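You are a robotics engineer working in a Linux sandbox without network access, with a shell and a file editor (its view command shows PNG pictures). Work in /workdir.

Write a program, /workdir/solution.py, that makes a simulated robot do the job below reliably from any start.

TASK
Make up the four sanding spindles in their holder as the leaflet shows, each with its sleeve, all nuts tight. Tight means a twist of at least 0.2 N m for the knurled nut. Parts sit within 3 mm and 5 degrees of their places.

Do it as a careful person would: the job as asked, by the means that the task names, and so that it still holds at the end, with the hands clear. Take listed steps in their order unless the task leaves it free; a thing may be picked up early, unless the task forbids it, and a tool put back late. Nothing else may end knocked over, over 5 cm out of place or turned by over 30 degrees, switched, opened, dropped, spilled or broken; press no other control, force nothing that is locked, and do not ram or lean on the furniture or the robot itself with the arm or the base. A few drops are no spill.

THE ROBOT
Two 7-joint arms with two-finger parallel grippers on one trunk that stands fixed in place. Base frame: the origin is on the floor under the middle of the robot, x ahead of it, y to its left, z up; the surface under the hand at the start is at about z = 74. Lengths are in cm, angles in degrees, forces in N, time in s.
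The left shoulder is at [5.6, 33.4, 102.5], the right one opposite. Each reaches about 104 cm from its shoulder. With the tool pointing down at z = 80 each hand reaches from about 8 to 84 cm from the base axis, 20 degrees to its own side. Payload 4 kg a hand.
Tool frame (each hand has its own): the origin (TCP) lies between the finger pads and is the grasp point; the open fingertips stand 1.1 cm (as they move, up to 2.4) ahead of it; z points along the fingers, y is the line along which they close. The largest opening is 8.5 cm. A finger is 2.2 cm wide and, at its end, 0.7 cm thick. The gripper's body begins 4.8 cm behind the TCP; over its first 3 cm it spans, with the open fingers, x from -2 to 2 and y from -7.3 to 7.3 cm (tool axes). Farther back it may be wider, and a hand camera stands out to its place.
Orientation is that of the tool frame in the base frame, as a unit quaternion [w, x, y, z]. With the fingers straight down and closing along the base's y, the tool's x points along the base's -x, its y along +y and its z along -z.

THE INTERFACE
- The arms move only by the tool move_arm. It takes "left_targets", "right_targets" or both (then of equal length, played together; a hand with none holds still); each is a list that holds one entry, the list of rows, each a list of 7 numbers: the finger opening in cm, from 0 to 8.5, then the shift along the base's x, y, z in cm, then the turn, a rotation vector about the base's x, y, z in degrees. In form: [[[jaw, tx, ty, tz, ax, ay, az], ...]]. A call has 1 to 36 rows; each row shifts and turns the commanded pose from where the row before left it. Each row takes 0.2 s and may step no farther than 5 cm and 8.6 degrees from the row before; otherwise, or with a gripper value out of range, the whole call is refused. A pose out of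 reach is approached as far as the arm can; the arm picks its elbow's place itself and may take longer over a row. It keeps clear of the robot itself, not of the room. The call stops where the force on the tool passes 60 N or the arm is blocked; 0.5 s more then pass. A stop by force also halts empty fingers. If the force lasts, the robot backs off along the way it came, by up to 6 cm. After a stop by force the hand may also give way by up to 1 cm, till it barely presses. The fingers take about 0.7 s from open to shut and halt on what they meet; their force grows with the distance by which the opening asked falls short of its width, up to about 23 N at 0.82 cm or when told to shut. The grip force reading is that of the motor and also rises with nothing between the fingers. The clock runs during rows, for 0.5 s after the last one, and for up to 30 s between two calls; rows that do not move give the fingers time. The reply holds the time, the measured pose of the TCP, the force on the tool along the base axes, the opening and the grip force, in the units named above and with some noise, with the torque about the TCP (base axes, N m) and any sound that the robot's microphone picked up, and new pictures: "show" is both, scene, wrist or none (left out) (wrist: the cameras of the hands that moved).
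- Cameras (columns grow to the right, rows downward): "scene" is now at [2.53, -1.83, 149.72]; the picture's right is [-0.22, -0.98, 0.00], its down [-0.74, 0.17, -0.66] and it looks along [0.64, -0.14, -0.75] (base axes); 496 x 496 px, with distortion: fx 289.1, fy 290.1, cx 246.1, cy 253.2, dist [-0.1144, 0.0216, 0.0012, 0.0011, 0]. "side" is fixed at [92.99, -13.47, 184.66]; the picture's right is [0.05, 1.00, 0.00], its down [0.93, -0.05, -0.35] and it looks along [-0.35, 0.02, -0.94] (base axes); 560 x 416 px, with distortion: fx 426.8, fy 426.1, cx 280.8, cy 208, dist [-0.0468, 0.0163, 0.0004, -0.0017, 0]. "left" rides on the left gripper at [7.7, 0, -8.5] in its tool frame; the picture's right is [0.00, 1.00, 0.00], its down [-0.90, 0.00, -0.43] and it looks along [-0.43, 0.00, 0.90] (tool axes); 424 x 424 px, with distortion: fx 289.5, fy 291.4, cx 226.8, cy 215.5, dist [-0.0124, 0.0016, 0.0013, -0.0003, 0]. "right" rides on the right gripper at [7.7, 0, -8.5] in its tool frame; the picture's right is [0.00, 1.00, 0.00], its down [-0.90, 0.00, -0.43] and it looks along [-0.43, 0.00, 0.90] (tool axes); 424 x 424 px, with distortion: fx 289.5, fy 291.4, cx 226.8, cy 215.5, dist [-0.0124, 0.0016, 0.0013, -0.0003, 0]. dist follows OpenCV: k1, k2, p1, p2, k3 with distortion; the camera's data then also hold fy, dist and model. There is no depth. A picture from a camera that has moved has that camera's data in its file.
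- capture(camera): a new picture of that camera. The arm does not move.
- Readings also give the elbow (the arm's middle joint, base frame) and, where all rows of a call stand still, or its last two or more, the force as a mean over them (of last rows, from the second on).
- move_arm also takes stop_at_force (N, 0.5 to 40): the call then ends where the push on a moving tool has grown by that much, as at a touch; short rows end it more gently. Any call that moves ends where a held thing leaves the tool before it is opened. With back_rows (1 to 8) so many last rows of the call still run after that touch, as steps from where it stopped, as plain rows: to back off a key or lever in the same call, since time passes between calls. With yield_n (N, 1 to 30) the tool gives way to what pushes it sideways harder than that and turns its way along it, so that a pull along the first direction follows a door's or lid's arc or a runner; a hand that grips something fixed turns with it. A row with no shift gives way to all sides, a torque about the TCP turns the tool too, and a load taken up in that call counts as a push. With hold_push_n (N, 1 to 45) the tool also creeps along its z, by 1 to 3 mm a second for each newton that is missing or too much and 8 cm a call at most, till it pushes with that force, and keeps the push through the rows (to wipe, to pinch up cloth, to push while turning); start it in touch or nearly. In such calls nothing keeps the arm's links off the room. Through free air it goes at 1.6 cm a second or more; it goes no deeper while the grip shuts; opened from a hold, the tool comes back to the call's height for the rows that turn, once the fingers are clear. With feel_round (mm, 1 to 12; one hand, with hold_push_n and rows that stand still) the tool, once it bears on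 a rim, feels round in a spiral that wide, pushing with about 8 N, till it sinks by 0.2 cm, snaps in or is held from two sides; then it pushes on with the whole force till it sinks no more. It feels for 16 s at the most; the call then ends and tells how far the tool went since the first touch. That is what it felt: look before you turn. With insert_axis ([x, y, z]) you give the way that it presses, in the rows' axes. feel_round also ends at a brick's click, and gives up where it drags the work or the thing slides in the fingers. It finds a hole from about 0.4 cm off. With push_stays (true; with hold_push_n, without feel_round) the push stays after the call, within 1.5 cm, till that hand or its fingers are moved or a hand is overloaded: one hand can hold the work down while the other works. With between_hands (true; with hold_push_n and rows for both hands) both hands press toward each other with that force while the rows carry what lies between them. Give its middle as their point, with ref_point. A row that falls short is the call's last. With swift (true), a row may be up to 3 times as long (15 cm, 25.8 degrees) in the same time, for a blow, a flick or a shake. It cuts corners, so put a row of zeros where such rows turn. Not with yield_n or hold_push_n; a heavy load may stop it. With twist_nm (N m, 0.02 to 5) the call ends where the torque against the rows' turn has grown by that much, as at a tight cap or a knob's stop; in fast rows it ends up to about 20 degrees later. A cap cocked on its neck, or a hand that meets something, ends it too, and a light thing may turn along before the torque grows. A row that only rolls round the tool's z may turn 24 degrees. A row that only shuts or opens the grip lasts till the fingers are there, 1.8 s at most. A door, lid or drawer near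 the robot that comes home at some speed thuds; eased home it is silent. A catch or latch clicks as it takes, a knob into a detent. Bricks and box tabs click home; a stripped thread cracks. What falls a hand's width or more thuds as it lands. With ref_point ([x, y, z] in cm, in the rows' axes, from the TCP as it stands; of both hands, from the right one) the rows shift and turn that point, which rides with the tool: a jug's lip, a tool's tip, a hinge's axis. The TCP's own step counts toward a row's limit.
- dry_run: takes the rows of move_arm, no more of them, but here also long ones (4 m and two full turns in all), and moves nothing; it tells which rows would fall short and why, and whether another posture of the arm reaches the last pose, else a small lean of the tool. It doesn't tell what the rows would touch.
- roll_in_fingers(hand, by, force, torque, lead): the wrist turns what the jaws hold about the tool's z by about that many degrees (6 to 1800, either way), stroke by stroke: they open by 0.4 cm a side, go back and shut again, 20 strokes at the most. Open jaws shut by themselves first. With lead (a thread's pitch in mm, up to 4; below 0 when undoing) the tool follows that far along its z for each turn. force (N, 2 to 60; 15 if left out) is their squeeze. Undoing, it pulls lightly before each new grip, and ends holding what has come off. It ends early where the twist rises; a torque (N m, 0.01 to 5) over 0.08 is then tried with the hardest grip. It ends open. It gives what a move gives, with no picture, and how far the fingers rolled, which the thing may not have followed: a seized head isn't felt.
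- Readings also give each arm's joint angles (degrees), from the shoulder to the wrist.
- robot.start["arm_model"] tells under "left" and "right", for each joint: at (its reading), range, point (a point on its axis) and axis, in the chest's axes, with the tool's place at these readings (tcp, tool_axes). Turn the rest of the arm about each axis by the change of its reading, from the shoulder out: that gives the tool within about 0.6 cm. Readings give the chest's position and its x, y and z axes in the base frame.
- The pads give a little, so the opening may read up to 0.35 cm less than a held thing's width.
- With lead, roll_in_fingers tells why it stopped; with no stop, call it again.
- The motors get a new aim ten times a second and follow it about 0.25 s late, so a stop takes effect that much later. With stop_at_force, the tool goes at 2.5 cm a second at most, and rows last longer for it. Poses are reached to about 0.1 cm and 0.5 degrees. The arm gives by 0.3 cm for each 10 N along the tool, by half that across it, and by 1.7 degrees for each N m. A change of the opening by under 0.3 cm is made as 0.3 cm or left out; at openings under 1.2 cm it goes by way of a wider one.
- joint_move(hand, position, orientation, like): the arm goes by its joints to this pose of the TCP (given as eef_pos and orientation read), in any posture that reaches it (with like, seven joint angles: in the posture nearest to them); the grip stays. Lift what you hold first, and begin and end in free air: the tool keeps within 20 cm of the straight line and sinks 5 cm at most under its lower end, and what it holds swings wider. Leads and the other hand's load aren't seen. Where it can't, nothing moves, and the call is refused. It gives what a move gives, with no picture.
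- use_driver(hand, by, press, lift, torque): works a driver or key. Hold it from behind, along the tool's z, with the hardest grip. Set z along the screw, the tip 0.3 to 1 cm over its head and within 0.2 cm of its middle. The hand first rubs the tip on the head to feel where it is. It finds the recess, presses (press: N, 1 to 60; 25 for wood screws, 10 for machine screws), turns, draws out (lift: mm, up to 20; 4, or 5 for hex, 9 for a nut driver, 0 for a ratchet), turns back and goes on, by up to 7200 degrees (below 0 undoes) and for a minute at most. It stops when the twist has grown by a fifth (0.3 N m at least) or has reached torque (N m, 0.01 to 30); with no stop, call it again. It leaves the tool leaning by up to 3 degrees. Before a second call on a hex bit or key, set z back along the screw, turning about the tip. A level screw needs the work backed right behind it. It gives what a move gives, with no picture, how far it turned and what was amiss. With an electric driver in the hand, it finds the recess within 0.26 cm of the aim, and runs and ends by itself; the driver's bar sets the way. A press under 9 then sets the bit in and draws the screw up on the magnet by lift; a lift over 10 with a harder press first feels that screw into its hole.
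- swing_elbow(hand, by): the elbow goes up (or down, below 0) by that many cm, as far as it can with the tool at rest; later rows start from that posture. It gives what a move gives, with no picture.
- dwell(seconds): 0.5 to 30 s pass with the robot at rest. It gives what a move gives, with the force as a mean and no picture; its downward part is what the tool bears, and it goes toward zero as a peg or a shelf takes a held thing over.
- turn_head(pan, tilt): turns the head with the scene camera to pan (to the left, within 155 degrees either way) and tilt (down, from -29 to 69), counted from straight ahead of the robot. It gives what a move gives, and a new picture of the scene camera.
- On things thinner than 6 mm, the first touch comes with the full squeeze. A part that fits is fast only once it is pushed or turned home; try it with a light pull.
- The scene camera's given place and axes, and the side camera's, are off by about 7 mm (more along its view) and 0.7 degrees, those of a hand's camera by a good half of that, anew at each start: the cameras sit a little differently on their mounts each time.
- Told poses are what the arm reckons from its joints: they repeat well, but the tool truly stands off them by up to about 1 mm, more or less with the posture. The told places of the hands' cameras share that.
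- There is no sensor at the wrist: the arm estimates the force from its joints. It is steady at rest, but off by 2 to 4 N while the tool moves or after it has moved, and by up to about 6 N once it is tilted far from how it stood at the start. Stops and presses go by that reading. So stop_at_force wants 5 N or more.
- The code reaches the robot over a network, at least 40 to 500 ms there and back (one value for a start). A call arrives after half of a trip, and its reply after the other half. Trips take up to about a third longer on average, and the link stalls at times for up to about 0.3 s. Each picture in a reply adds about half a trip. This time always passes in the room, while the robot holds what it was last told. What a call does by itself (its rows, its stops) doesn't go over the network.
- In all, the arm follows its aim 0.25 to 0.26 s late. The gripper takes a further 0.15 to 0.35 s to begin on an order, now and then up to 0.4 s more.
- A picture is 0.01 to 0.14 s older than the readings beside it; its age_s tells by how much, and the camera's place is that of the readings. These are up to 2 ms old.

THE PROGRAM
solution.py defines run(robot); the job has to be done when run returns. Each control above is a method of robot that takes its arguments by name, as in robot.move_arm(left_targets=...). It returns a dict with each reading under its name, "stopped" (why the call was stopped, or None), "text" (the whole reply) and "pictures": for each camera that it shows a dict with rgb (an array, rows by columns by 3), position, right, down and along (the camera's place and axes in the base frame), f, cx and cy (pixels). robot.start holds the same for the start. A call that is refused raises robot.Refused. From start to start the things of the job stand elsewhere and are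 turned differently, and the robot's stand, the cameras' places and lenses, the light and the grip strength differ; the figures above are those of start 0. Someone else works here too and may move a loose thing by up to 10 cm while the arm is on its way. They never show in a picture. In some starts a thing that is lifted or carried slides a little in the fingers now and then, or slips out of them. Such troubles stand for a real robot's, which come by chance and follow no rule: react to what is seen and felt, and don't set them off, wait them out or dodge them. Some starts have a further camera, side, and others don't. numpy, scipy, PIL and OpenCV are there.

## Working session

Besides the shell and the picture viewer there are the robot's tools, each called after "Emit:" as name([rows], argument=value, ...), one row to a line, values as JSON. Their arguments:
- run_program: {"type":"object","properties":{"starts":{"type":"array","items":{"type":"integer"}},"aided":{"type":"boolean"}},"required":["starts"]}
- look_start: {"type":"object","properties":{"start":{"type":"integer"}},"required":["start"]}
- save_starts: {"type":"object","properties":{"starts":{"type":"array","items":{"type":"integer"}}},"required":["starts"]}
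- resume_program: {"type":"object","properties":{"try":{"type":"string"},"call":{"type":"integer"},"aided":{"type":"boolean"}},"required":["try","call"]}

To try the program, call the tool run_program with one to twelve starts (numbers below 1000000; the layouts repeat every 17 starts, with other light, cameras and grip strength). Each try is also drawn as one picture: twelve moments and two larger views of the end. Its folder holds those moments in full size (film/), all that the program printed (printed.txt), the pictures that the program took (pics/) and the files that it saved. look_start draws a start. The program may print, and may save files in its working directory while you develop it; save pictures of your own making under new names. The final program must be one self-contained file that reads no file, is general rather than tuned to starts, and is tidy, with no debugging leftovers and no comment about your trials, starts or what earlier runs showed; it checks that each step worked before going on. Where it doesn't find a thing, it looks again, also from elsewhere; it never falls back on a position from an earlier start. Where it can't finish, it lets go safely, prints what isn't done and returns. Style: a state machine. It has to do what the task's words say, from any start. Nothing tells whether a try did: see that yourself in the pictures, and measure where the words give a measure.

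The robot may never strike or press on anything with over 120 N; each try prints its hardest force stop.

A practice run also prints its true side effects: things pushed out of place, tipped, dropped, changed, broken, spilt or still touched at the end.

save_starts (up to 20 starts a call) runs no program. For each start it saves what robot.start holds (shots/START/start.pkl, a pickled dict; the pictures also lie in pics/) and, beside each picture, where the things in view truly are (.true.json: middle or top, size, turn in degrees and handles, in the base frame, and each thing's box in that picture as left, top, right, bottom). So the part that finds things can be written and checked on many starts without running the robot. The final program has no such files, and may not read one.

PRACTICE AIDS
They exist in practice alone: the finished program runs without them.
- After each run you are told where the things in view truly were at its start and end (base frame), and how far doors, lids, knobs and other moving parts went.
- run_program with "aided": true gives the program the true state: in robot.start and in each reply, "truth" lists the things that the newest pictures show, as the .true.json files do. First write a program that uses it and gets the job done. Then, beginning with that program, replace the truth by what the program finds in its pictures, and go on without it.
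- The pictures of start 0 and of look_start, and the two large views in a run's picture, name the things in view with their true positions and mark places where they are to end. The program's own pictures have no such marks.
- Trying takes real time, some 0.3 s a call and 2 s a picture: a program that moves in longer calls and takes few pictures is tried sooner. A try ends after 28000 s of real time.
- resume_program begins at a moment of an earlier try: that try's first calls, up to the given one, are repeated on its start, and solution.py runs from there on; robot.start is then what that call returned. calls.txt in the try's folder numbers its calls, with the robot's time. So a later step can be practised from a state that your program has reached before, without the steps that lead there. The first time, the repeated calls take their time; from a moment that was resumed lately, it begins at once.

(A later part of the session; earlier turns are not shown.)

```bash
cd /workdir; cat src/p0_model.py src/p1_view.py
```

```text
"""Make up the four sanding spindles: drums, sleeves, washers, then the nuts.

Lengths are in cm and angles in degrees, in the robot's base frame unless said otherwise.
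"""
import math
from dataclasses import dataclass, field, replace
from enum import Enum, auto

import cv2
import numpy as np
from scipy.ndimage import gaussian_filter1d, map_coordinates, maximum_filter
from scipy.optimize import least_squares
from scipy.spatial.transform import Rotation

UP = np.array([0.0, 0.0, 1.0])


def turn(axis, degrees):
    return Rotation.from_euler(axis, degrees, degrees=True).as_matrix()


def heading(degrees):
    return np.array([math.cos(math.radians(degrees)), math.sin(math.radians(degrees)), 0.0])


def apart(a, b):
    """Level distance between points."""
    return np.linalg.norm(np.asarray(a)[..., :2] - np.asarray(b)[..., :2], axis=-1)


def corners(xs, ys, zs):
    return np.array([[x, y, z] for x in xs for y in ys for z in zs], float)


# ---------------------------------------------------------------- the things of the job

@dataclass(frozen=True)
class Kind:
    family: str
    size: str
    radius: float
    height: float

    def __str__(self):
        return f"{self.size} {self.family}".strip()

    @property
    def profile(self):
        """(radius, height) of the circles whose hull is the outer shape."""
        r, h = self.radius, self.height
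        if self.family == "drum":
            return (r - 0.15, 0.0), (r, 0.15), (r, h - 0.15), (r - 0.15, h)
        if self.family == "nut":
            return (0.7, 0.0), (r, 0.5), (r, h)
        return (r, 0.0), (r, h)


SIZES = ("thin", "small", "medium", "large")
DRUMS = [Kind("drum", s, r, 5.0) for s, r in zip(SIZES[1:], (1.25, 1.9, 2.5))]
SLEEVES = [Kind("sleeve", s, r, 5.0) for s, r in zip(SIZES, (0.81, 1.45, 2.1, 2.7))]
WASHERS = [Kind("washer", s, r, 0.3) for s, r in zip(SIZES[1:], (1.2, 1.85, 2.45))]
NUT = Kind("nut", "", 1.35, 1.5)
FAMILIES = {"drum": DRUMS, "sleeve": SLEEVES, "washer": WASHERS, "nut": [NUT]}

# The holder, along its length from the thin spindle; heights are above the table.
SPINDLE_AT = np.array([0.0, 7.0, 15.0, 23.78])
FLANGE_RADII = np.array([1.0, 1.65, 2.3, 2.9])
HOLDER_ENDS, HOLDER_HALF_WIDTH = (-3.7, 28.3), 4.25
FLANGE_TOP, DRUM_TOP, SPINDLE_TIP = 3.2, 8.2, 9.6
THREAD_RUN = 0.82       # from where a nut meets the thread to its seat
STAND_BOARD, STAND_SEAT = 1.0, 2.2
LEAFLET_HALF_WIDTH, LEAFLET_HEIGHT, LEAFLET_DEPTH, LEAFLET_LEAN = 21.0, 26.5, 20.0, 26.0


@dataclass(eq=False)
class Solid:
    """A round thing of some kind: the middle of its foot, and its axis from foot to top."""
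    kind: Kind
    foot: np.ndarray
    axis: np.ndarray = field(default_factory=UP.copy)
    grown: float = 0.0          # by how much its radius appears larger than the kind's
    support: float = 0.0        # share of its visible outline that a picture confirmed
    visible: float = 0.0        # share of its outline that was visible

    @property
    def middle(self):
        return self.foot + self.axis * self.kind.height / 2

    @property
    def tilt(self):
        return math.degrees(math.acos(np.clip(self.axis[2], -1, 1)))

    def moved(self, origin, axes):
        return replace(self, foot=origin + axes @ self.foot, axis=axes @ self.axis)

    def gap(self, points):
        """How far the points are from the room that it takes up, down to the table."""
        arm = points - self.middle
        radius, half = self.kind.radius, self.kind.height / 2
        if self.tilt < 45:
            return np.maximum(np.hypot(arm[:, 0], arm[:, 1]) - radius, arm[:, 2] - half)
        return np.max([np.abs(arm @ self.axis) - half, np.abs(arm @ np.cross(UP, self.axis)) - radius,
                       arm[:, 2] - radius], axis=0)

    def points(self, margin=0.0, count=48):
        u = np.cross(self.axis, [0.6, 0.64, 0.48])
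        u /= np.linalg.norm(u)
        angle = np.arange(count)[:, None] * 2 * np.pi / count
        ring = np.cos(angle) * u + np.sin(angle) * np.cross(self.axis, u)
        return np.concatenate([self.foot + h * self.axis + (r + self.grown + margin) * ring
                               for r, h in self.kind.profile])


# ---------------------------------------------------------------- the hand

OPEN = 8.5
CAMERA_AT = np.array([7.7, 0.0, -8.5])
CAMERA_AXES = turn("xyz", [-25.5, 0, 90])
WRIST_BEHIND = 30.95
PAD_HALF_WIDTH, PAD_THICKNESS, PAD_LENGTH = 1.1, 0.75, 3.75


def fingertip(opening):
    """How far the fingertips stand ahead of the TCP: the fingers swing on 5.72 cm links."""
    return math.sqrt(5.72 ** 2 - (opening / 2 - 0.57) ** 2) - 3.28


def attitude(yaw, lean):
    """Tool axes: pointing down, leaning towards the camera's side, then turned about the vertical."""
    return turn("z", yaw) @ np.diag([-1.0, 1.0, -1.0]) @ turn("y", lean)


def finger_blocks(opening):
    """Convex blocks that enclose pads and linkages, in the tool frame."""
    inner, tip = opening / 2, fingertip(opening)
    blocks = []
    for side in (-1, 1):
        pad = corners((-1.1, 1.1), (inner, inner + PAD_THICKNESS), (tip - PAD_LENGTH, tip))
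        back = corners((-0.8, 0.8), (inner + 0.3, inner + 1.4), (tip - 4.5, tip - 0.6))
        links = np.r_[corners((-1.3, 1.3), (inner + 0.1, inner + 1.6), (tip - 3.9,)),
                      corners((-1.5, 1.5), (inner + 0.1, inner + 3.2), (tip - 4.8,)),
                      corners((-2.0, 2.0), (min(inner, 1.5), 7.3), (-6.5,))]
        blocks += [block * [1, side, 1] for block in (pad, back, links)]
    return blocks


def hand_points(opening):
    """Points all over the fingers, the body, the camera and the wrist, in the tool frame."""
    blocks = finger_blocks(opening) + [corners((2, 10), (-2.3, 2.3), (-12, -7.3)),
                                       corners((-4.5, 4.5), (-4.5, 4.5), (-20, -7.8))]
    shares = np.linspace(0, 1, 5)[:, None, None, None]
    points = np.concatenate([(b[:, None] * shares + b[None] * (1 - shares)).reshape(-1, 3) for b in blocks])
    return np.unique(points.round(1), axis=0)
# ---------------------------------------------------------------- pictures

class View:
    """A picture of a hand camera. `mount` is that camera's shift and turn off its told place."""

    def __init__(self, picture, tcp, opening, mount):
        self.rgb = np.asarray(picture["rgb"], np.float32)
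        self.tcp, self.opening, self.mount = np.array(tcp, float), opening, mount
        u, _, vt = np.linalg.svd(np.column_stack([picture[k] for k in ("right", "down", "along")]))
        self.tool = u @ vt @ CAMERA_AXES.T
        self.focus = np.array([picture["f"], picture.get("fy", picture["f"])])
        self.centre = np.array([picture["cx"], picture["cy"]])
        self.dist = np.array(picture.get("dist", np.zeros(5)), float)
        self.place()
        self.fingers = self.cover([self.tcp + b @ self.tool.T for b in finger_blocks(opening)], 2)
        self._sort_colours()

    def place(self, mount=None):
        mount = self.mount if mount is None else mount
        self.eye = self.tcp + self.tool @ (CAMERA_AT + CAMERA_AXES @ mount[:3])
        self.axes = self.tool @ CAMERA_AXES @ Rotation.from_rotvec(np.radians(mount[3:])).as_matrix()

    def project(self, points):
        local = (np.asarray(points, float) - self.eye) @ self.axes
        flat = np.clip(local[..., :2] / np.maximum(local[..., 2:], 0.05), -2.5, 2.5)
        x, y = flat[..., 0], flat[..., 1]
        k1, k2, p1, p2, k3 = self.dist
        r2 = np.minimum(x * x + y * y, 1.5)
        gain = 1 + r2 * (k1 + r2 * (k2 + r2 * k3))
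        bent = np.stack([x * gain + 2 * p1 * x * y + p2 * (r2 + 2 * x * x),
                         y * gain + 2 * p2 * x * y + p1 * (r2 + 2 * y * y)], -1)
        return bent * self.focus + self.centre

    def onto(self, pixels, z):
        """Where the rays through these pixels meet the level z; rays that are too flat are cut short."""
        matrix = np.array([[self.focus[0], 0, self.centre[0]], [0, self.focus[1], self.centre[1]], [0, 0, 1]])
        flat = cv2.undistortPoints(np.asarray(pixels, float).reshape(-1, 1, 2), matrix, self.dist)[:, 0]
        rays = np.c_[flat, np.ones(len(flat))] @ self.axes.T
        return self.eye + rays * (self.eye[2] - z) / np.maximum(-rays[:, 2:], 0.2)

    def cover(self, solids, margin=0):
        """Mask of the pixels that the hulls of these sets of points cover."""
        mask = np.zeros(self.rgb.shape[:2], np.uint8)
        for points in solids:
            cv2.fillConvexPoly(mask, cv2.convexHull(np.int32(self.project(points).round())), 1)
        return grow(mask, margin)

    def sample(self, image, pixels, outside=0.0):
        return map_coordinates(np.asarray(image, np.float32), [pixels[..., 1], pixels[..., 0]], order=1, cval=outside)

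    def lay_flat(self, images, grid):
        """The images as they fall on a level grid of points."""
        pixels = self.project(grid).astype(np.float32)
        return [cv2.remap(np.asarray(image, np.float32), pixels, None, cv2.INTER_LINEAR) for image in images]

    def _sort_colours(self):
        """Sorts the pixels by their colour relative to the table top, the commonest pale dull colour."""
        logs = np.log(cv2.GaussianBlur(self.rgb, (0, 0), 0.8) + 4)
        tones = np.dstack([logs[..., 0] - logs[..., 1], logs[..., 2] - logs[..., 1], logs.mean(2)])
        some = tones[~self.fingers][::7]
        some = some[some[:, 2] > np.median(some[:, 2]) - 0.5]
        votes, reds, blues = np.histogram2d(some[:, 0], some[:, 1], bins=40, range=[[-0.2, 0.3], [-0.4, 0.1]])
        i, j = np.unravel_index(cv2.GaussianBlur(votes, (0, 0), 1.5).argmax(), votes.shape)
        near = np.hypot(some[:, 0] - reds[i], some[:, 1] - blues[j]) < 0.06
        red, blue, light = np.moveaxis(tones - np.median(some[near], axis=0), 2, 0)
        self.warmth = red - blue
        self.blue = self.warmth < -0.6
        self.red = (red + 0.8 * blue > 0.08) & (red > 0.07)
        self.dark = (light < -0.8) & ~self.blue
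        plain = ~(self.blue | self.dark | (red + 0.8 * blue > 0.2))
        self.wood = plain & (self.warmth > 0.22) & (red > 0.08)
        self.pale = plain & (blue - 0.5 * red > 0.075)
        self.paper = self.pale & (light > 0.05)
        self.table = plain & (np.abs(red) < 0.08) & (np.abs(blue + 0.02) < 0.09)

    def colour_of(self, family):
        return {"drum": self.dark & ~self.red, "sleeve": self.red, "washer": self.pale,
                "nut": self.blue | self.dark & (self.warmth < -0.25)}[family]

    def contrast(self, family):
        """Images of which one at least rises from a part of this family to its surroundings."""
        red, green, blue = np.moveaxis(self.rgb, 2, 0)
        if family == "drum":
            return [green]
        if family == "sleeve":
            return [2.25 * green - red - blue]
        if family == "nut":
            ratio = 60 * np.log((red + 10) / (blue + 10))     # cut off, so that a wall in shade counts like the top
            return [np.maximum(ratio - np.median(ratio[self.table]), -27)]
        return [3 * (red - blue), -0.4 * green] if family == "washer" else [3 * (red - blue)]


def grow(mask, margin):
    mask = np.asarray(mask, np.uint8)
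    if margin:
        mask = cv2.dilate(mask, cv2.getStructuringElement(cv2.MORPH_ELLIPSE, (2 * margin + 1,) * 2))
    return mask.astype(bool)


def level_grid(low, high, cell, z):
    xs, ys = (np.arange(a, b, cell) for a, b in zip(low, high))
    return np.stack(np.meshgrid(xs, ys, [z], indexing="ij"), -1)[:, :, 0]


def outline(view, points, count=80):
    """Spots along the outline of a convex solid, their pixels, and the outward normals there."""
    pixels = view.project(points)
    hull = cv2.convexHull(pixels.astype(np.float32), returnPoints=False)[:, 0]
    hull = np.append(hull, hull[0])
    run = np.r_[0, np.cumsum(np.linalg.norm(np.diff(pixels[hull], axis=0), axis=1))]
    stops = np.linspace(0, run[-1], count, endpoint=False)
    spots = np.column_stack([np.interp(stops, run, points[hull, k]) for k in range(3)])
    pixels = view.project(spots)
    normals = (np.roll(pixels, -1, 0) - np.roll(pixels, 1, 0))[:, ::-1] * [1, -1]
    normals /= np.linalg.norm(normals, axis=1, keepdims=True) + 1e-9
    return spots, pixels, normals * np.sign(((pixels - pixels.mean(0)) * normals).sum())


def find_edges(view, images, pixels, normals, reach):
    """Along each normal: how far out the steepest rise of the images lies, and how steep it is."""
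    steps = np.arange(-reach - 2, reach + 2.01, 0.25)
    profiles = [view.sample(image, pixels[:, None] + steps[:, None] * normals[:, None]) for image in images]
    slope = 4 * gaussian_filter1d(profiles, 3, axis=2, order=1, mode="nearest").max(0)
    peak = slope[:, 8:-8].argmax(1) + 8
    before, at, after = (slope[np.arange(len(peak)), peak + k] for k in (-2, 0, 2))
    offset = steps[peak] + 0.5 * np.clip(0.5 * (before - after) / np.minimum(before - 2 * at + after, -1e-6), -1, 1)
    return offset, np.where((peak > 8) & (peak < len(steps) - 9), at, 0.0)


def in_sight(view, pixels, hidden, border=5):
    size = np.array(view.rgb.shape[1::-1])
    return ((pixels > border) & (pixels < size - 1 - border)).all(-1) & (view.sample(hidden, pixels, 1) < 0.5)


def fit_solid(view, solid, hidden, slack, reach=(4, 3, 2), yaw=0.0):
    """Moves a solid until its outline lies on edges of the picture.

    `slack` tells how far x, y, z, the tilts about x and y, and the radius may be off at the outset;
    x points along `yaw`.
    """
    images = view.contrast(solid.kind.family)
    slack = np.array(slack, float) * [1, 1, 1, math.radians(1), math.radians(1), 1]
    axes = turn("z", yaw)
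    change, fitted = np.zeros(6), solid
    for width in reach:
        spots, pixels, normals = outline(view, fitted.points())
        seen = in_sight(view, pixels, hidden)
        offset, steepness = find_edges(view, images, pixels, normals, width)
        found = seen & (steepness > 3)
        if found.sum() < 8:
            return replace(solid, support=0.0, visible=seen.mean())
        arm = spots - fitted.middle
        radial = arm - np.outer(arm @ fitted.axis, fitted.axis)
        radial /= np.linalg.norm(radial, axis=1, keepdims=True) + 1e-9
        motions = [*axes.T, np.cross(axes[:, 0], arm), np.cross(axes[:, 1], arm), radial]
        jacobian = np.column_stack([((view.project(spots + 1e-3 * m) - pixels) * normals).sum(1) * 1e3
                                    for m in motions]) * slack
        wanted, rest = offset + jacobian @ change, offset
        for spread in np.geomspace(width, 0.6, 8):
            weight = found / (1 + (rest / spread) ** 2) ** 2
            change = np.linalg.solve(jacobian.T * weight @ jacobian + np.eye(6), jacobian.T * weight @ wanted)
            rest = wanted - jacobian @ change
        moved = change * slack
        axis = Rotation.from_rotvec(axes[:, :2] @ moved[3:5]).apply(solid.axis)
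        fitted = replace(solid, foot=solid.middle + axes @ moved[:3] - axis * solid.kind.height / 2, axis=axis,
                         grown=solid.grown + moved[5], visible=seen.mean(),
                         support=(found & (np.abs(rest) < 1.2)).sum() / seen.sum())
    return fitted
```

```bash
cd /workdir; cat src/p2_find.py src/p3_hand.py
```

```text
# ---------------------------------------------------------------- finding things in pictures

MAP_LOW, MAP_HIGH = np.array([15.0, -100.0]), np.array([110.0, 60.0])


@dataclass
class Frame:
    """A place on the table and a direction: `origin` lies on the table top, x points along `yaw`."""
    origin: np.ndarray
    yaw: float

    def to_base(self, points):
        return self.origin + np.asarray(points, float) @ turn("z", self.yaw).T

    def from_base(self, points):
        return (np.asarray(points, float) - self.origin) @ turn("z", self.yaw)


def match_pattern(views, masks, z, pattern, size, widest_turn):
    """Best place and turn of a level pattern at height z in the views, with its score of up to 1.

    `masks(view)` gives boolean images; `pattern(u, v)` gives as many images of weights.
    """
    cell = 0.33
    grid = level_grid(MAP_LOW, MAP_HIGH, cell, z)
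    flats = np.array([view.lay_flat([~view.fingers, *(m & ~view.fingers for m in masks(view))], grid)
                      for view in views]).sum(0)
    half = int(size / cell)
    layers = [np.pad(layer / np.maximum(flats[0], 1), half) for layer in flats[1:]]
    offsets = np.mgrid[-half:half + 1, -half:half + 1] * cell

    def attempt(yaw):
        c, s, _ = heading(yaw)
        weights = pattern(c * offsets[0] + s * offsets[1], c * offsets[1] - s * offsets[0])
        score = sum(cv2.matchTemplate(layer, np.float32(w), cv2.TM_CCORR) for layer, w in zip(layers, weights))
        best = np.unravel_index(score.argmax(), score.shape)
        return score[best] / sum(w[w > 0].sum() for w in weights), yaw, best

    _, rough, _ = max(attempt(yaw) for yaw in range(-widest_turn, widest_turn, 5))
    score, yaw, best = max(attempt(yaw) for yaw in np.arange(rough - 3, rough + 3.1, 0.5))
    return Frame(grid[best].copy(), yaw), score


def find_holder(views, table):
    """The holder's frame: the origin lies under the thin spindle, x points to the large one."""
    middle = sum(HOLDER_ENDS) / 2

    def pattern(u, v):
        u = u + middle
        gap = np.min([np.hypot(u - at, v) - r for at, r in zip(SPINDLE_AT, FLANGE_RADII)], axis=0)
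        block = (u > HOLDER_ENDS[0]) & (u < HOLDER_ENDS[1]) & (np.abs(v) < HOLDER_HALF_WIDTH)
        return [(block & (gap > 0)) - 2.0 * (gap < 0), 3.0 * (gap < 0) - 1.0 * (gap > 0) * (np.abs(v) < 5)]

    frame, score = match_pattern(views, lambda view: (view.wood, view.pale), table + FLANGE_TOP, pattern, 17, 180)
    return Frame(frame.to_base([-middle, 0, -FLANGE_TOP]), frame.yaw) if score > 0.55 else None


def find_leaflet(views, table):
    """The leaflet's frame: the origin is the middle of its front edge, x points to its back."""
    def pattern(u, v):
        span = np.abs(v) < LEAFLET_HALF_WIDTH
        edge = span & (u > 0) & (u < 1.5)
        before = (u > -1.5) & (u < 0) & span
        beside = (u > -1.5) & (u < 1.0) & ~span & (np.abs(v) < LEAFLET_HALF_WIDTH + 3)
        return [1.0 * edge + 0.1 * (span & (u > 1.5) & (u < 8)) - before - beside, 0.3 * (before | beside)]

    frame, score = match_pattern(views, lambda view: (view.paper, view.table), table, pattern, 25, 50)
    return frame if score > 0.4 else None


def blobs(view, family, hidden):
    """Contours of the patches that have the colour of this family."""
    if family == "drum":
        mask = view.dark & ~grow(view.red, 1)
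    elif family == "sleeve":
        mask = cv2.morphologyEx(np.uint8(view.red), cv2.MORPH_CLOSE, np.ones((3, 3))) > 0
    else:
        mask = view.blue if family == "nut" else view.pale & ~grow(view.blue, 3)
    contours, _ = cv2.findContours(np.uint8(mask & ~hidden), cv2.RETR_EXTERNAL, cv2.CHAIN_APPROX_NONE)
    contours = [c for c in contours if len(c) > 16]
    if family == "sleeve":      # the thin far rim may show with gaps
        contours += [cv2.convexHull(c) for c in contours]
    return [c[:, 0] for c in contours]


def inscribed(view, contour, low, high):
    """Feet and radii of the widest upright cylinders between two levels that fit inside a contour."""
    cell = 0.08
    shapes = [view.onto(contour, z)[:, :2] for z in (low, high)]
    start = shapes[0].min(0) - 2 * cell
    size = np.int32((shapes[0].max(0) - start) / cell) + 3
    if size.max() * cell > 45 or apart(start, view.eye) > 2 * (view.eye[2] - low):
        return []
    room = np.inf
    for shape in shapes:
        pad = 50
        canvas = np.zeros(size + 2 * pad, np.uint8)
        cv2.fillPoly(canvas, [np.int32(((shape - start) / cell + pad).round())[:, ::-1]], 1)
        room = np.minimum(room, cv2.distanceTransform(canvas, cv2.DIST_L2, 5)[pad:-pad, pad:-pad] * cell)
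    room = cv2.GaussianBlur(room, (0, 0), 1)
    found = []
    for peak in sorted(np.argwhere((room > 0.45) & (room < 3.3) & (room == maximum_filter(room, 19))), key=lambda p: -room[tuple(p)]):
        foot = np.r_[start + peak * cell, low]
        if all(apart(foot, other) > radius for other, radius in found):
            found.append((foot, room[tuple(peak)]))
    return found


def own_colour(view, solid, hidden):
    """The share of the pixels just inside the visible outline that have this part's colour."""
    _, pixels, normals = outline(view, solid.points())
    inside = (pixels - 1.75 * normals)[in_sight(view, pixels, hidden)]
    return view.sample(view.colour_of(solid.kind.family), inside).mean() if len(inside) else 0.0


def colour_fits(view, solid, hidden):
    """Whether the pixels just inside the outline look like this part, and those outside like the bench."""
    _, pixels, normals = outline(view, solid.points())
    seen = in_sight(view, pixels, hidden)
    outside = np.r_[(pixels + 5 * normals)[seen], (pixels + 12 * normals)[seen]]
    return (seen.sum() >= 8 and own_colour(view, solid, hidden) > 0.6
            and view.sample(view.table | view.wood, outside).mean() > 0.33)


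def on_stand(view, washer):
    """Whether the stand's wood shows around the washer; less will do if a peg shows in its bore."""
    bore = view.project(replace(washer, grown=0.2 - washer.kind.radius).points(count=8))
    has_peg = np.percentile(view.sample(view.warmth, bore), 75) > 0.08
    return view.sample(view.wood, view.project(washer.points(1.2))).mean() > (0.05 if has_peg else 0.18)


def find_upright(view, table, hidden):
    """The parts that stand upright in a picture, on the table or (washers) on their stand."""
    found = []
    for family, seat in (("drum", 0), ("sleeve", 0), ("nut", 0), ("washer", 0), ("washer", STAND_SEAT)):
        kinds, z = FAMILIES[family], table + seat
        collar = 0.5 if family == "nut" else 0.0
        for contour in blobs(view, family, hidden):
            for foot, radius in inscribed(view, contour, z + collar, z + kinds[0].height):
                solid = nearest_size(Solid(kinds[0], foot - collar * UP), radius)
                if abs(solid.grown) > 0.6:
                    continue
                solid = fit_solid(view, solid, hidden, (0.5, 0.5, 0, 0, 0, 0.5))
                solid = nearest_size(solid, solid.kind.radius + solid.grown)
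                if (abs(solid.grown) < 0.22 and solid.support > 0.65 and solid.visible > 0.55
                        and colour_fits(view, solid, hidden)
                        and (family != "washer" or on_stand(view, solid) == (seat > 0))):
                    found.append(solid)
    kept = []
    for solid in sorted(found, key=lambda s: -s.support * s.visible * s.kind.radius):
        if all(apart(solid.foot, other.foot) > 0.8 * (solid.kind.radius + other.kind.radius) for other in kept):
            kept.append(solid)
    return kept


def nearest_size(solid, radius):
    kind = min(FAMILIES[solid.kind.family], key=lambda k: abs(k.radius - radius))
    return replace(solid, kind=kind, grown=radius - kind.radius)


def flanges(holder):
    return [Solid(Kind("flange", size, radius, 0.0), holder.to_base([at, 0, FLANGE_TOP]))
            for size, radius, at in zip(SIZES, FLANGE_RADII, SPINDLE_AT)]


def best_shift(view, solids, hidden, shifts):
    """That one of the shifts which puts the solids' outlines on the strongest steps of contrast."""
    score = np.zeros(len(shifts))
    for solid in solids:
        spots, _, normals = outline(view, solid.points(), 40)
        pixels = view.project(spots + shifts[:, None])
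        rise = np.max([view.sample(image, pixels + 2 * normals) - view.sample(image, pixels - 2 * normals)
                       for image in view.contrast(solid.kind.family)], axis=0)
        score += (np.clip(rise, -10, 40) * in_sight(view, pixels, hidden)).sum(1)
    return shifts[score.argmax()]


def sight_flanges(view, holder, hidden):
    """The pixels of the middles of those flanges that show well, by spindle."""
    expected = flanges(holder)
    shift = best_shift(view, expected, hidden, level_grid((-1.6, -1.6), (1.65, 1.65), 0.1, 0).reshape(-1, 3))
    fits = [fit_solid(view, replace(f, foot=f.foot + shift), hidden, (0.3, 0.3, 0, 0, 0, 0.1), (4, 2, 2)) for f in expected]
    return {k: view.project(f.middle) for k, f in enumerate(fits) if f.visible > 0.8 and f.support > 0.6}


def calibrate(sightings, holder, height_slack):
    """Fits the holder's frame and the hand cameras' mounts to sightings (view, pixels of flanges).

    The mounts are corrected in place; each view may be a little off, as the arm's told pose is.
    """
    mounts = list({id(view.mount): view.mount for view, _ in sightings}.values())
    slack = np.r_[2, 2, height_slack, 3, np.tile([0.3, 0.3, 0.3, 0.35, 0.35, 0.35], len(mounts)),
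                  np.full(3 * len(sightings), 0.04)]

    def unpack(x):
        x = x * slack
        split = 4 + 6 * len(mounts)
        return Frame(holder.origin + x[:3], holder.yaw + x[3]), x[4:split].reshape(-1, 6), x[split:].reshape(-1, 3)

    def misfit(x):
        frame, errors, shifts = unpack(x)
        middles = np.array([f.middle for f in flanges(frame)])
        off = []
        for (view, seen), shift in zip(sightings, shifts):
            view.place(next(e for e, mount in zip(errors, mounts) if mount is view.mount))
            off.append((view.project(middles[list(seen)] + shift) - list(seen.values())).ravel() / 0.25)
        off = np.concatenate(off)
        return np.r_[off / (1 + (off / 2) ** 2) ** 0.25, x]

    frame, errors, _ = unpack(least_squares(misfit, np.zeros(len(slack))).x)
    for mount, error in zip(mounts, errors):
        mount[:] = error
    for view, _ in sightings:
        view.place()
    return frame


def track(view, part, hidden):
    """The part where a picture shows it close to its known place, else None."""
    fitted = fit_solid(view, replace(part, grown=0.0), hidden, (0.3, 0.3, 0, 0, 0, 0.1))
    good = fitted.support > 0.75 and fitted.visible > 0.55 and abs(fitted.grown) < 0.13
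    return fitted if good and colour_fits(view, fitted, hidden) else None


def has_gone(view, part, hidden):
    """Whether a picture shows the part's place without it."""
    seen = in_sight(view, outline(view, part.points())[1], hidden)
    return seen.mean() > 0.6 and own_colour(view, replace(part, grown=-0.15), hidden) < 0.2


def find_on_spindle(view, seat, rise, hidden):
    """The part, if it shows on its seat or up to `rise` above it."""
    shift = best_shift(view, [seat], hidden, np.arange(0, rise, 0.1)[:, None] * UP)
    for foot, play, tilt in ((seat.foot, 0.06, 0), (seat.foot + shift, 0.2, 8)):
        part = fit_solid(view, replace(seat, foot=foot), hidden, (play, play, 0.3, tilt, tilt, 0.05))
        if part.support > 0.6 and own_colour(view, part, hidden) > 0.5:
            return part
    return None
# ---------------------------------------------------------------- the arms

TOUCH = 6.0     # N


class Trouble(Exception):
    """A step did not go as it should."""


@dataclass(frozen=True)
class Pose:
    """A pose of the TCP. The yaw is not wrapped, so it also tells how far the wrist is wound."""
    at: np.ndarray
    yaw: float
    lean: float = 0.0

    @property
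    def axes(self):
        return attitude(self.yaw, self.lean)

    @property
    def wrist(self):
        return self.at - WRIST_BEHIND * self.axes[:, 2]

    def at_height(self, z):
        return replace(self, at=np.array([*self.at[:2], z]))

    def towards(self, other, share):
        return Pose(*(a + (b - a) * share for a, b in ((self.at, other.at), (self.yaw, other.yaw), (self.lean, other.lean))))


class Link:
    """The robot with its latest readings."""

    def __init__(self, robot):
        self.robot, self.reply = robot, robot.start

    def call(self, control, **arguments):
        self.reply = getattr(self.robot, control)(**arguments)
        return self.reply


class Hand:
    """One arm. Rows are steps from the commanded pose, so that pose is kept track of here."""

    def __init__(self, link, name):
        self.link, self.name = link, name
        self.side = 1 if name == "left" else -1
        self.shoulder = np.array(link.reply["chest position"]) + [5.6, 33.4 * self.side, 0]
        self.mount = np.zeros(6)
        self.jaw = OPEN
        self.resync()

    def read(self, what):
        return self.link.reply[f"{self.name}_{what}"]

    @property
    def position(self):
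        return np.array(self.read("eef_pos"), float)

    @property
    def axes(self):
        w, x, y, z = self.read("orientation")
        return Rotation.from_quat([x, y, z, w]).as_matrix()

    @property
    def opening(self):
        return min(max(self.read("opening"), 0.0), OPEN + 0.1)

    @property
    def pose(self):
        axes = self.axes
        yaw = math.degrees(math.atan2(-axes[0, 1], axes[1, 1]))
        by_joint = self.yaw_at(self.position, 165 - self.read("joint angles")[6])
        return Pose(self.position, yaw + 360 * round((by_joint - yaw) / 360), math.degrees(math.asin(axes[2, 0])))

    def yaw_at(self, point, winding):
        """The yaw at which the wrist is wound so far; at 180 the camera is on the side away from the shoulder."""
        dx, dy = point[:2] - self.shoulder[:2]
        return math.degrees(math.atan2(dy, dx)) + self.side * winding

    def winding(self, pose):
        return self.side * (pose.yaw - self.yaw_at(pose.at, 0))

    def reaches(self, pose):
        return 26.5 < np.linalg.norm(pose.wrist - self.shoulder) < 71.3 and 20 < self.winding(pose) < 320

    def within_reach(self, pose):
        """The pose, with the least change of lean that brings it into reach."""
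        leaning = (replace(pose, lean=pose.lean + change) for change in sorted(range(-40, 41, 4), key=abs))
        return next((other for other in leaning if self.reaches(other)), pose)

    def yaw_along(self, yaw, point):
        """That one of the yaws along a line at which the wrist is wound most comfortably."""
        return yaw + 180 * round((self.yaw_at(point, 150) - yaw) / 180)

    def resync(self):
        self.aim, self.aim_axes = self.position, self.axes

    def send(self, rows, **options):
        """Plays rows of shift and turn; True if they ran to their end."""
        for first in range(0, len(rows), 36):
            batch = rows[first:first + 36]
            targets = {f"{self.name}_targets": [[[float(self.jaw), *map(float, row)] for row in batch]]}
            reply = self.link.call("move_arm", **targets, **options)
            if reply["stopped"] or "out of reach" in reply["text"]:
                self.resync()
                return False
            for row in batch:
                self.aim = self.aim + row[:3]
                self.aim_axes = Rotation.from_rotvec(row[3:], degrees=True).as_matrix() @ self.aim_axes
        return True

    def go(self, *poses, step=3.0, **options):
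        """Goes in straight lines through the poses; True if it got there."""
        rows, here, axes = [], replace(self.pose, at=self.aim), self.aim_axes
        for goal in poses:
            swing = math.hypot(goal.yaw - here.yaw, goal.lean - here.lean)
            count = max(1, math.ceil(np.linalg.norm(goal.at - here.at) / step), math.ceil(swing / 7))
            for k in range(1, count + 1):
                next_axes = here.towards(goal, k / count).axes
                rows.append(np.r_[(goal.at - here.at) / count, Rotation.from_matrix(next_axes @ axes.T).as_rotvec(degrees=True)])
                axes = next_axes
            here = goal
        return self.send(rows, **options)

    def must_go(self, *poses, **options):
        if not self.go(*poses, **options):
            raise Trouble(f"the {self.name} hand stopped: {self.link.reply['stopped'] or 'out of reach'}")

    def shift(self, by, step=3.0, **options):
        count = max(1, math.ceil(np.linalg.norm(by) / step))
        return self.send([np.r_[np.asarray(by, float) / count, 0, 0, 0]] * count, **options)

    def settle(self, pose, tolerance=0.04):
        """Takes out what the joints' friction leaves between the measured pose and this one."""
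        for _ in range(4):
            off = pose.at - self.position
            twist = Rotation.from_matrix(pose.axes @ self.axes.T).as_rotvec(degrees=True)
            if np.linalg.norm(off * [1, 1, 0.4]) < tolerance and np.linalg.norm(twist[:2]) < 0.4:
                return
            if np.linalg.norm(off) > 1 or np.linalg.norm(twist) > 4 or not self.send([0.7 * np.r_[off, twist]]):
                raise Trouble(f"the {self.name} hand is not where it should be")

    def touch_down(self, depth, step):
        """Goes down by this much at most; True if it met something. A stop that doesn't repeat was noise."""
        bottom, last = self.aim[2] - depth, np.inf
        while not self.shift((bottom - self.aim[2]) * UP, step, stop_at_force=TOUCH):
            if self.aim[2] > last - 0.1 or self.aim[2] <= bottom:
                return True
            last, step = self.aim[2], min(step, 0.1)
        return False

    def set_jaw(self, opening):
        self.jaw = min(opening, OPEN)
        self.shift(np.zeros(3))

    def lift_elbow(self):
        """Keeps the elbow above the line from shoulder to wrist; most strictly where it would stand out."""
        line, elbow = self.pose.wrist - self.shoulder, np.array(self.read("elbow")) - self.shoulder
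        outwards = self.side * elbow @ np.cross(UP, line) / np.linalg.norm(line[:2])
        if abs(outwards) > 7 or outwards > 3 and self.side * elbow[1] > -3:
            self.link.call("swing_elbow", hand=self.name, by=25)
            self.resync()

    def look(self):
        picture = self.link.robot.capture(camera=self.name)["pictures"][self.name]
        return View(picture, self.position, self.opening, self.mount)
```

```bash
cd /workdir; cat src/p4_scene.py src/p5_plan.py
```

```text
# ---------------------------------------------------------------- what is known of the bench

class Scene:
    """The holder, the leaflet, the parts, and a map of where the table is bare or the stand's board lies."""
    CELL = 0.5

    def __init__(self, holder, leaflet):
        self.holder, self.table = holder, holder.origin[2]
        self.leaflet = leaflet and Frame(np.array([*leaflet.origin[:2], self.table]), leaflet.yaw)
        self.loose, self.mounted = [], []
        self.grid = level_grid(MAP_LOW, MAP_HIGH, self.CELL, self.table)
        self.bare, self.board = np.zeros((2, *self.grid.shape[:2]), bool)
        self.board_gap = np.full(self.board.shape, 99.0)
        # Boxes in the holder's frame: from and to along it, half width, height.
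        self.boxes = [(*HOLDER_ENDS, HOLDER_HALF_WIDTH, 3.1), (HOLDER_ENDS[0] - 2.8, HOLDER_ENDS[1] + 2.8, 1.4, 0.6)]
        self.boxes += [(at - 0.7, at + 0.7, 0.7, SPINDLE_TIP) for at in SPINDLE_AT]

    def alike(self, kind):
        """The mounted parts that have the colour of this kind."""
        return [part.points(0.1) for part in self.mounted if part.kind.family == kind.family]

    def fixtures(self):
        hulls = [self.holder.to_base(corners((a, b), (-half, half), (0, top))) for a, b, half, top in self.boxes]
        if self.leaflet:
            span = (-LEAFLET_HALF_WIDTH, LEAFLET_HALF_WIDTH)
            ridge = LEAFLET_HEIGHT * math.tan(math.radians(LEAFLET_LEAN))
            hulls.append(self.leaflet.to_base(np.r_[corners((0, LEAFLET_DEPTH), span, (0,)),
                                                    corners((ridge,), span, (LEAFLET_HEIGHT,))]))
        return hulls + [part.points(0.1) for part in self.mounted]

    def observe(self, view, held=None):
        """Takes in a picture; gives the loose parts that it shows."""
        blind = view.fingers | view.cover([held.points(0.4)] if held else [])
        hidden = blind | view.cover(self.fixtures(), 1)
        shown = find_upright(view, self.table, hidden)
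        unseen = []
        for part in self.loose:
            if any(apart(part.middle, new.middle) < part.kind.radius + new.kind.radius - 0.3 for new in shown):
                continue
            if again := track(view, part, blind):
                shown.append(again)
            elif not has_gone(view, part, hidden):
                unseen.append(part)
        self.loose = shown + unseen
        self.map_ground(view, hidden | view.cover([part.points(0.2) for part in self.loose]))
        return shown

    def forget(self, part):
        self.loose = [other for other in self.loose if other is not part]

    def map_ground(self, view, hidden):
        below = apart(self.grid, view.eye) < 1.2 * (view.eye[2] - self.table)
        bare = below & (view.lay_flat([view.table & ~hidden], self.grid)[0] > 0.9)
        board = below & (view.lay_flat([view.wood & ~grow(hidden, 6)], self.grid + STAND_BOARD * UP)[0] > 0.9)
        board = cv2.morphologyEx(np.uint8(board), cv2.MORPH_OPEN, np.ones((2, 2))) > 0
        self.bare = (self.bare | bare) & ~board
        self.board = (self.board & ~bare) | board
        self.board_gap = cv2.distanceTransform(np.uint8(~self.board), cv2.DIST_L2, 5) * self.CELL - self.CELL

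    def on_map(self, layer, points):
        return map_coordinates(layer, ((points[:, :2] - MAP_LOW) / self.CELL).T, order=1, mode="nearest")

    def gaps(self, points, but=None):
        """How far each point is from the things on the table, but for one part."""
        u, v, height = self.holder.from_base(points).T
        gaps = [np.max([a - u, u - b, np.abs(v) - half, height - top], axis=0) for a, b, half, top in self.boxes]
        gaps.append(np.maximum(self.on_map(self.board_gap, points), height - STAND_BOARD))
        gaps += [part.gap(points) for part in self.loose + self.mounted if part is not but]
        if self.leaflet:
            u, v, _ = self.leaflet.from_base(points).T
            cos, sin, _ = heading(LEAFLET_LEAN)
            gaps.append(np.max([height * sin - u * cos, u - LEAFLET_DEPTH, np.abs(v) - LEAFLET_HALF_WIDTH,
                                height - LEAFLET_HEIGHT], axis=0) - 1.0)
        return np.min(gaps, axis=0)

    def clearance(self, pose, points, but=None):
        """The least gap of points that ride with the tool."""
        return self.gaps(pose.at + points @ pose.axes.T, but).min()

    def free_spots(self, near):
        """Places on the bare table with room around them, the roomy and the near ones first."""
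        bare = cv2.morphologyEx(np.uint8(self.bare), cv2.MORPH_CLOSE, np.ones((5, 5)))
        spots = self.grid[::4, ::4].reshape(-1, 3)
        room = np.minimum(self.on_map(cv2.distanceTransform(bare, cv2.DIST_L2, 5) * self.CELL, spots), self.gaps(spots))
        order = np.argsort(0.06 * apart(spots, near) - np.minimum(room, 8))
        return spots[order[room[order] > 4]]
# ---------------------------------------------------------------- planning

TRAVEL = 17.0           # height of the TCP over the table while it crosses the bench
OVERVIEW = 32.0
TIP_OVER_FOOT = {"drum": 2.3, "sleeve": 2.3, "washer": -0.2, "nut": 0.45}
PARKING = {"left": (38.0, 25.0, 102.0), "right": (30.0, -45.0, 110.0)}
INBOARD = 39.0          # the hand keeps to the right of this y if it can: the room at the left isn't seen


@dataclass
class Grip:
    """A way to take a part."""
    hand: Hand
    part: Solid
    pose: Pose
    opening: float
    cost: float = 0.0


def grip_pose(part, yaw, lean, table):
    """The pose at which the shut fingers hold an upright part by its sides."""
    sin = math.sin(math.radians(lean))
    back = PAD_HALF_WIDTH * min(2 * sin, 0.6)
    floor = table + (0.05 if part.kind.family == "washer" else 0.35) + (PAD_HALF_WIDTH - back) * sin
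    tips = np.array([*part.foot[:2], max(part.foot[2] + TIP_OVER_FOOT[part.kind.family], floor)])
    return Pose(tips - attitude(yaw, lean) @ [-back, 0, fingertip(2 * part.kind.radius)], yaw, lean)


def carrying_pose(held, foot, yaw):
    """The pose at which a held part, given in the tool frame, stands upright on this point."""
    lean = math.degrees(math.atan2(held.axis[0], -held.axis[2]))
    return Pose(foot - attitude(yaw, lean) @ held.foot, yaw, lean)


def can_work(hand, pose, table):
    """Whether the hand can go straight down to this pose, clear of the other one in its parking place."""
    other = PARKING["right" if hand.name == "left" else "left"]
    return (hand.reaches(pose) and hand.reaches(pose.at_height(table + TRAVEL))
            and min(apart(pose.at, other), apart(pose.wrist, other)) > 22)


def plan_grip(scene, part, hand, leans, winding):
    """The grip of this hand with room for the fingers and a free view, near this winding; else None."""
    grips = []
    for spare in (1.6, 0.9):
        opening = 2 * part.kind.radius + spare
        points = hand_points(opening)
        for lean in leans:
            for wound in range(50, 300, 10):
                pose = grip_pose(part, hand.yaw_at(part.foot, wound), lean, scene.table)
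                if not can_work(hand, pose, scene.table):
                    continue
                room = scene.clearance(pose, points, part)
                if room > 0.35:
                    eyes = pose.at + pose.axes @ CAMERA_AT + np.outer([0, 6], UP)
                    rays = np.linspace([part.middle + UP] * 2, eyes, 30).reshape(-1, 3)
                    sight = scene.gaps(rays, part).min() - part.kind.radius
                    outboard = (pose.at + points @ pose.axes.T)[:, 1].max() - INBOARD
                    cost = (lean / 20 + abs(wound - winding) / 120 + 2 * max(0, 1.5 - room) + max(0, -sight)
                            + max(0, outboard))
                    grips.append(Grip(hand, part, pose, opening, cost))
        if grips:
            return min(grips, key=lambda grip: grip.cost)
    return None


def plan_route(scene, hand, start, end):
    """Waypoints between two poses at the height of travel; they draw back if the leaflet is in the way."""
    points = hand_points(OPEN)[::3]

    def drawn_back(pose):
        return Pose(np.array([48.0, *pose.at[1:]]), pose.yaw, pose.lean)

    def passable(route):
        poses = [a.towards(b, share) for a, b in zip([start] + route, route) for share in np.linspace(0.05, 0.95, 12)]
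        return all(hand.reaches(pose) and scene.clearance(pose, points) > 0.5 for pose in poses)

    middle = start.towards(end, 0.5)
    near_start, near_end = (hand.within_reach(drawn_back(replace(middle, at=pose.at))) for pose in (start, end))
    routes = [end], [near_start, end], [near_end, end], [near_start, near_end, end]
    return next((route for route in routes if passable(route)), routes[-1])
```

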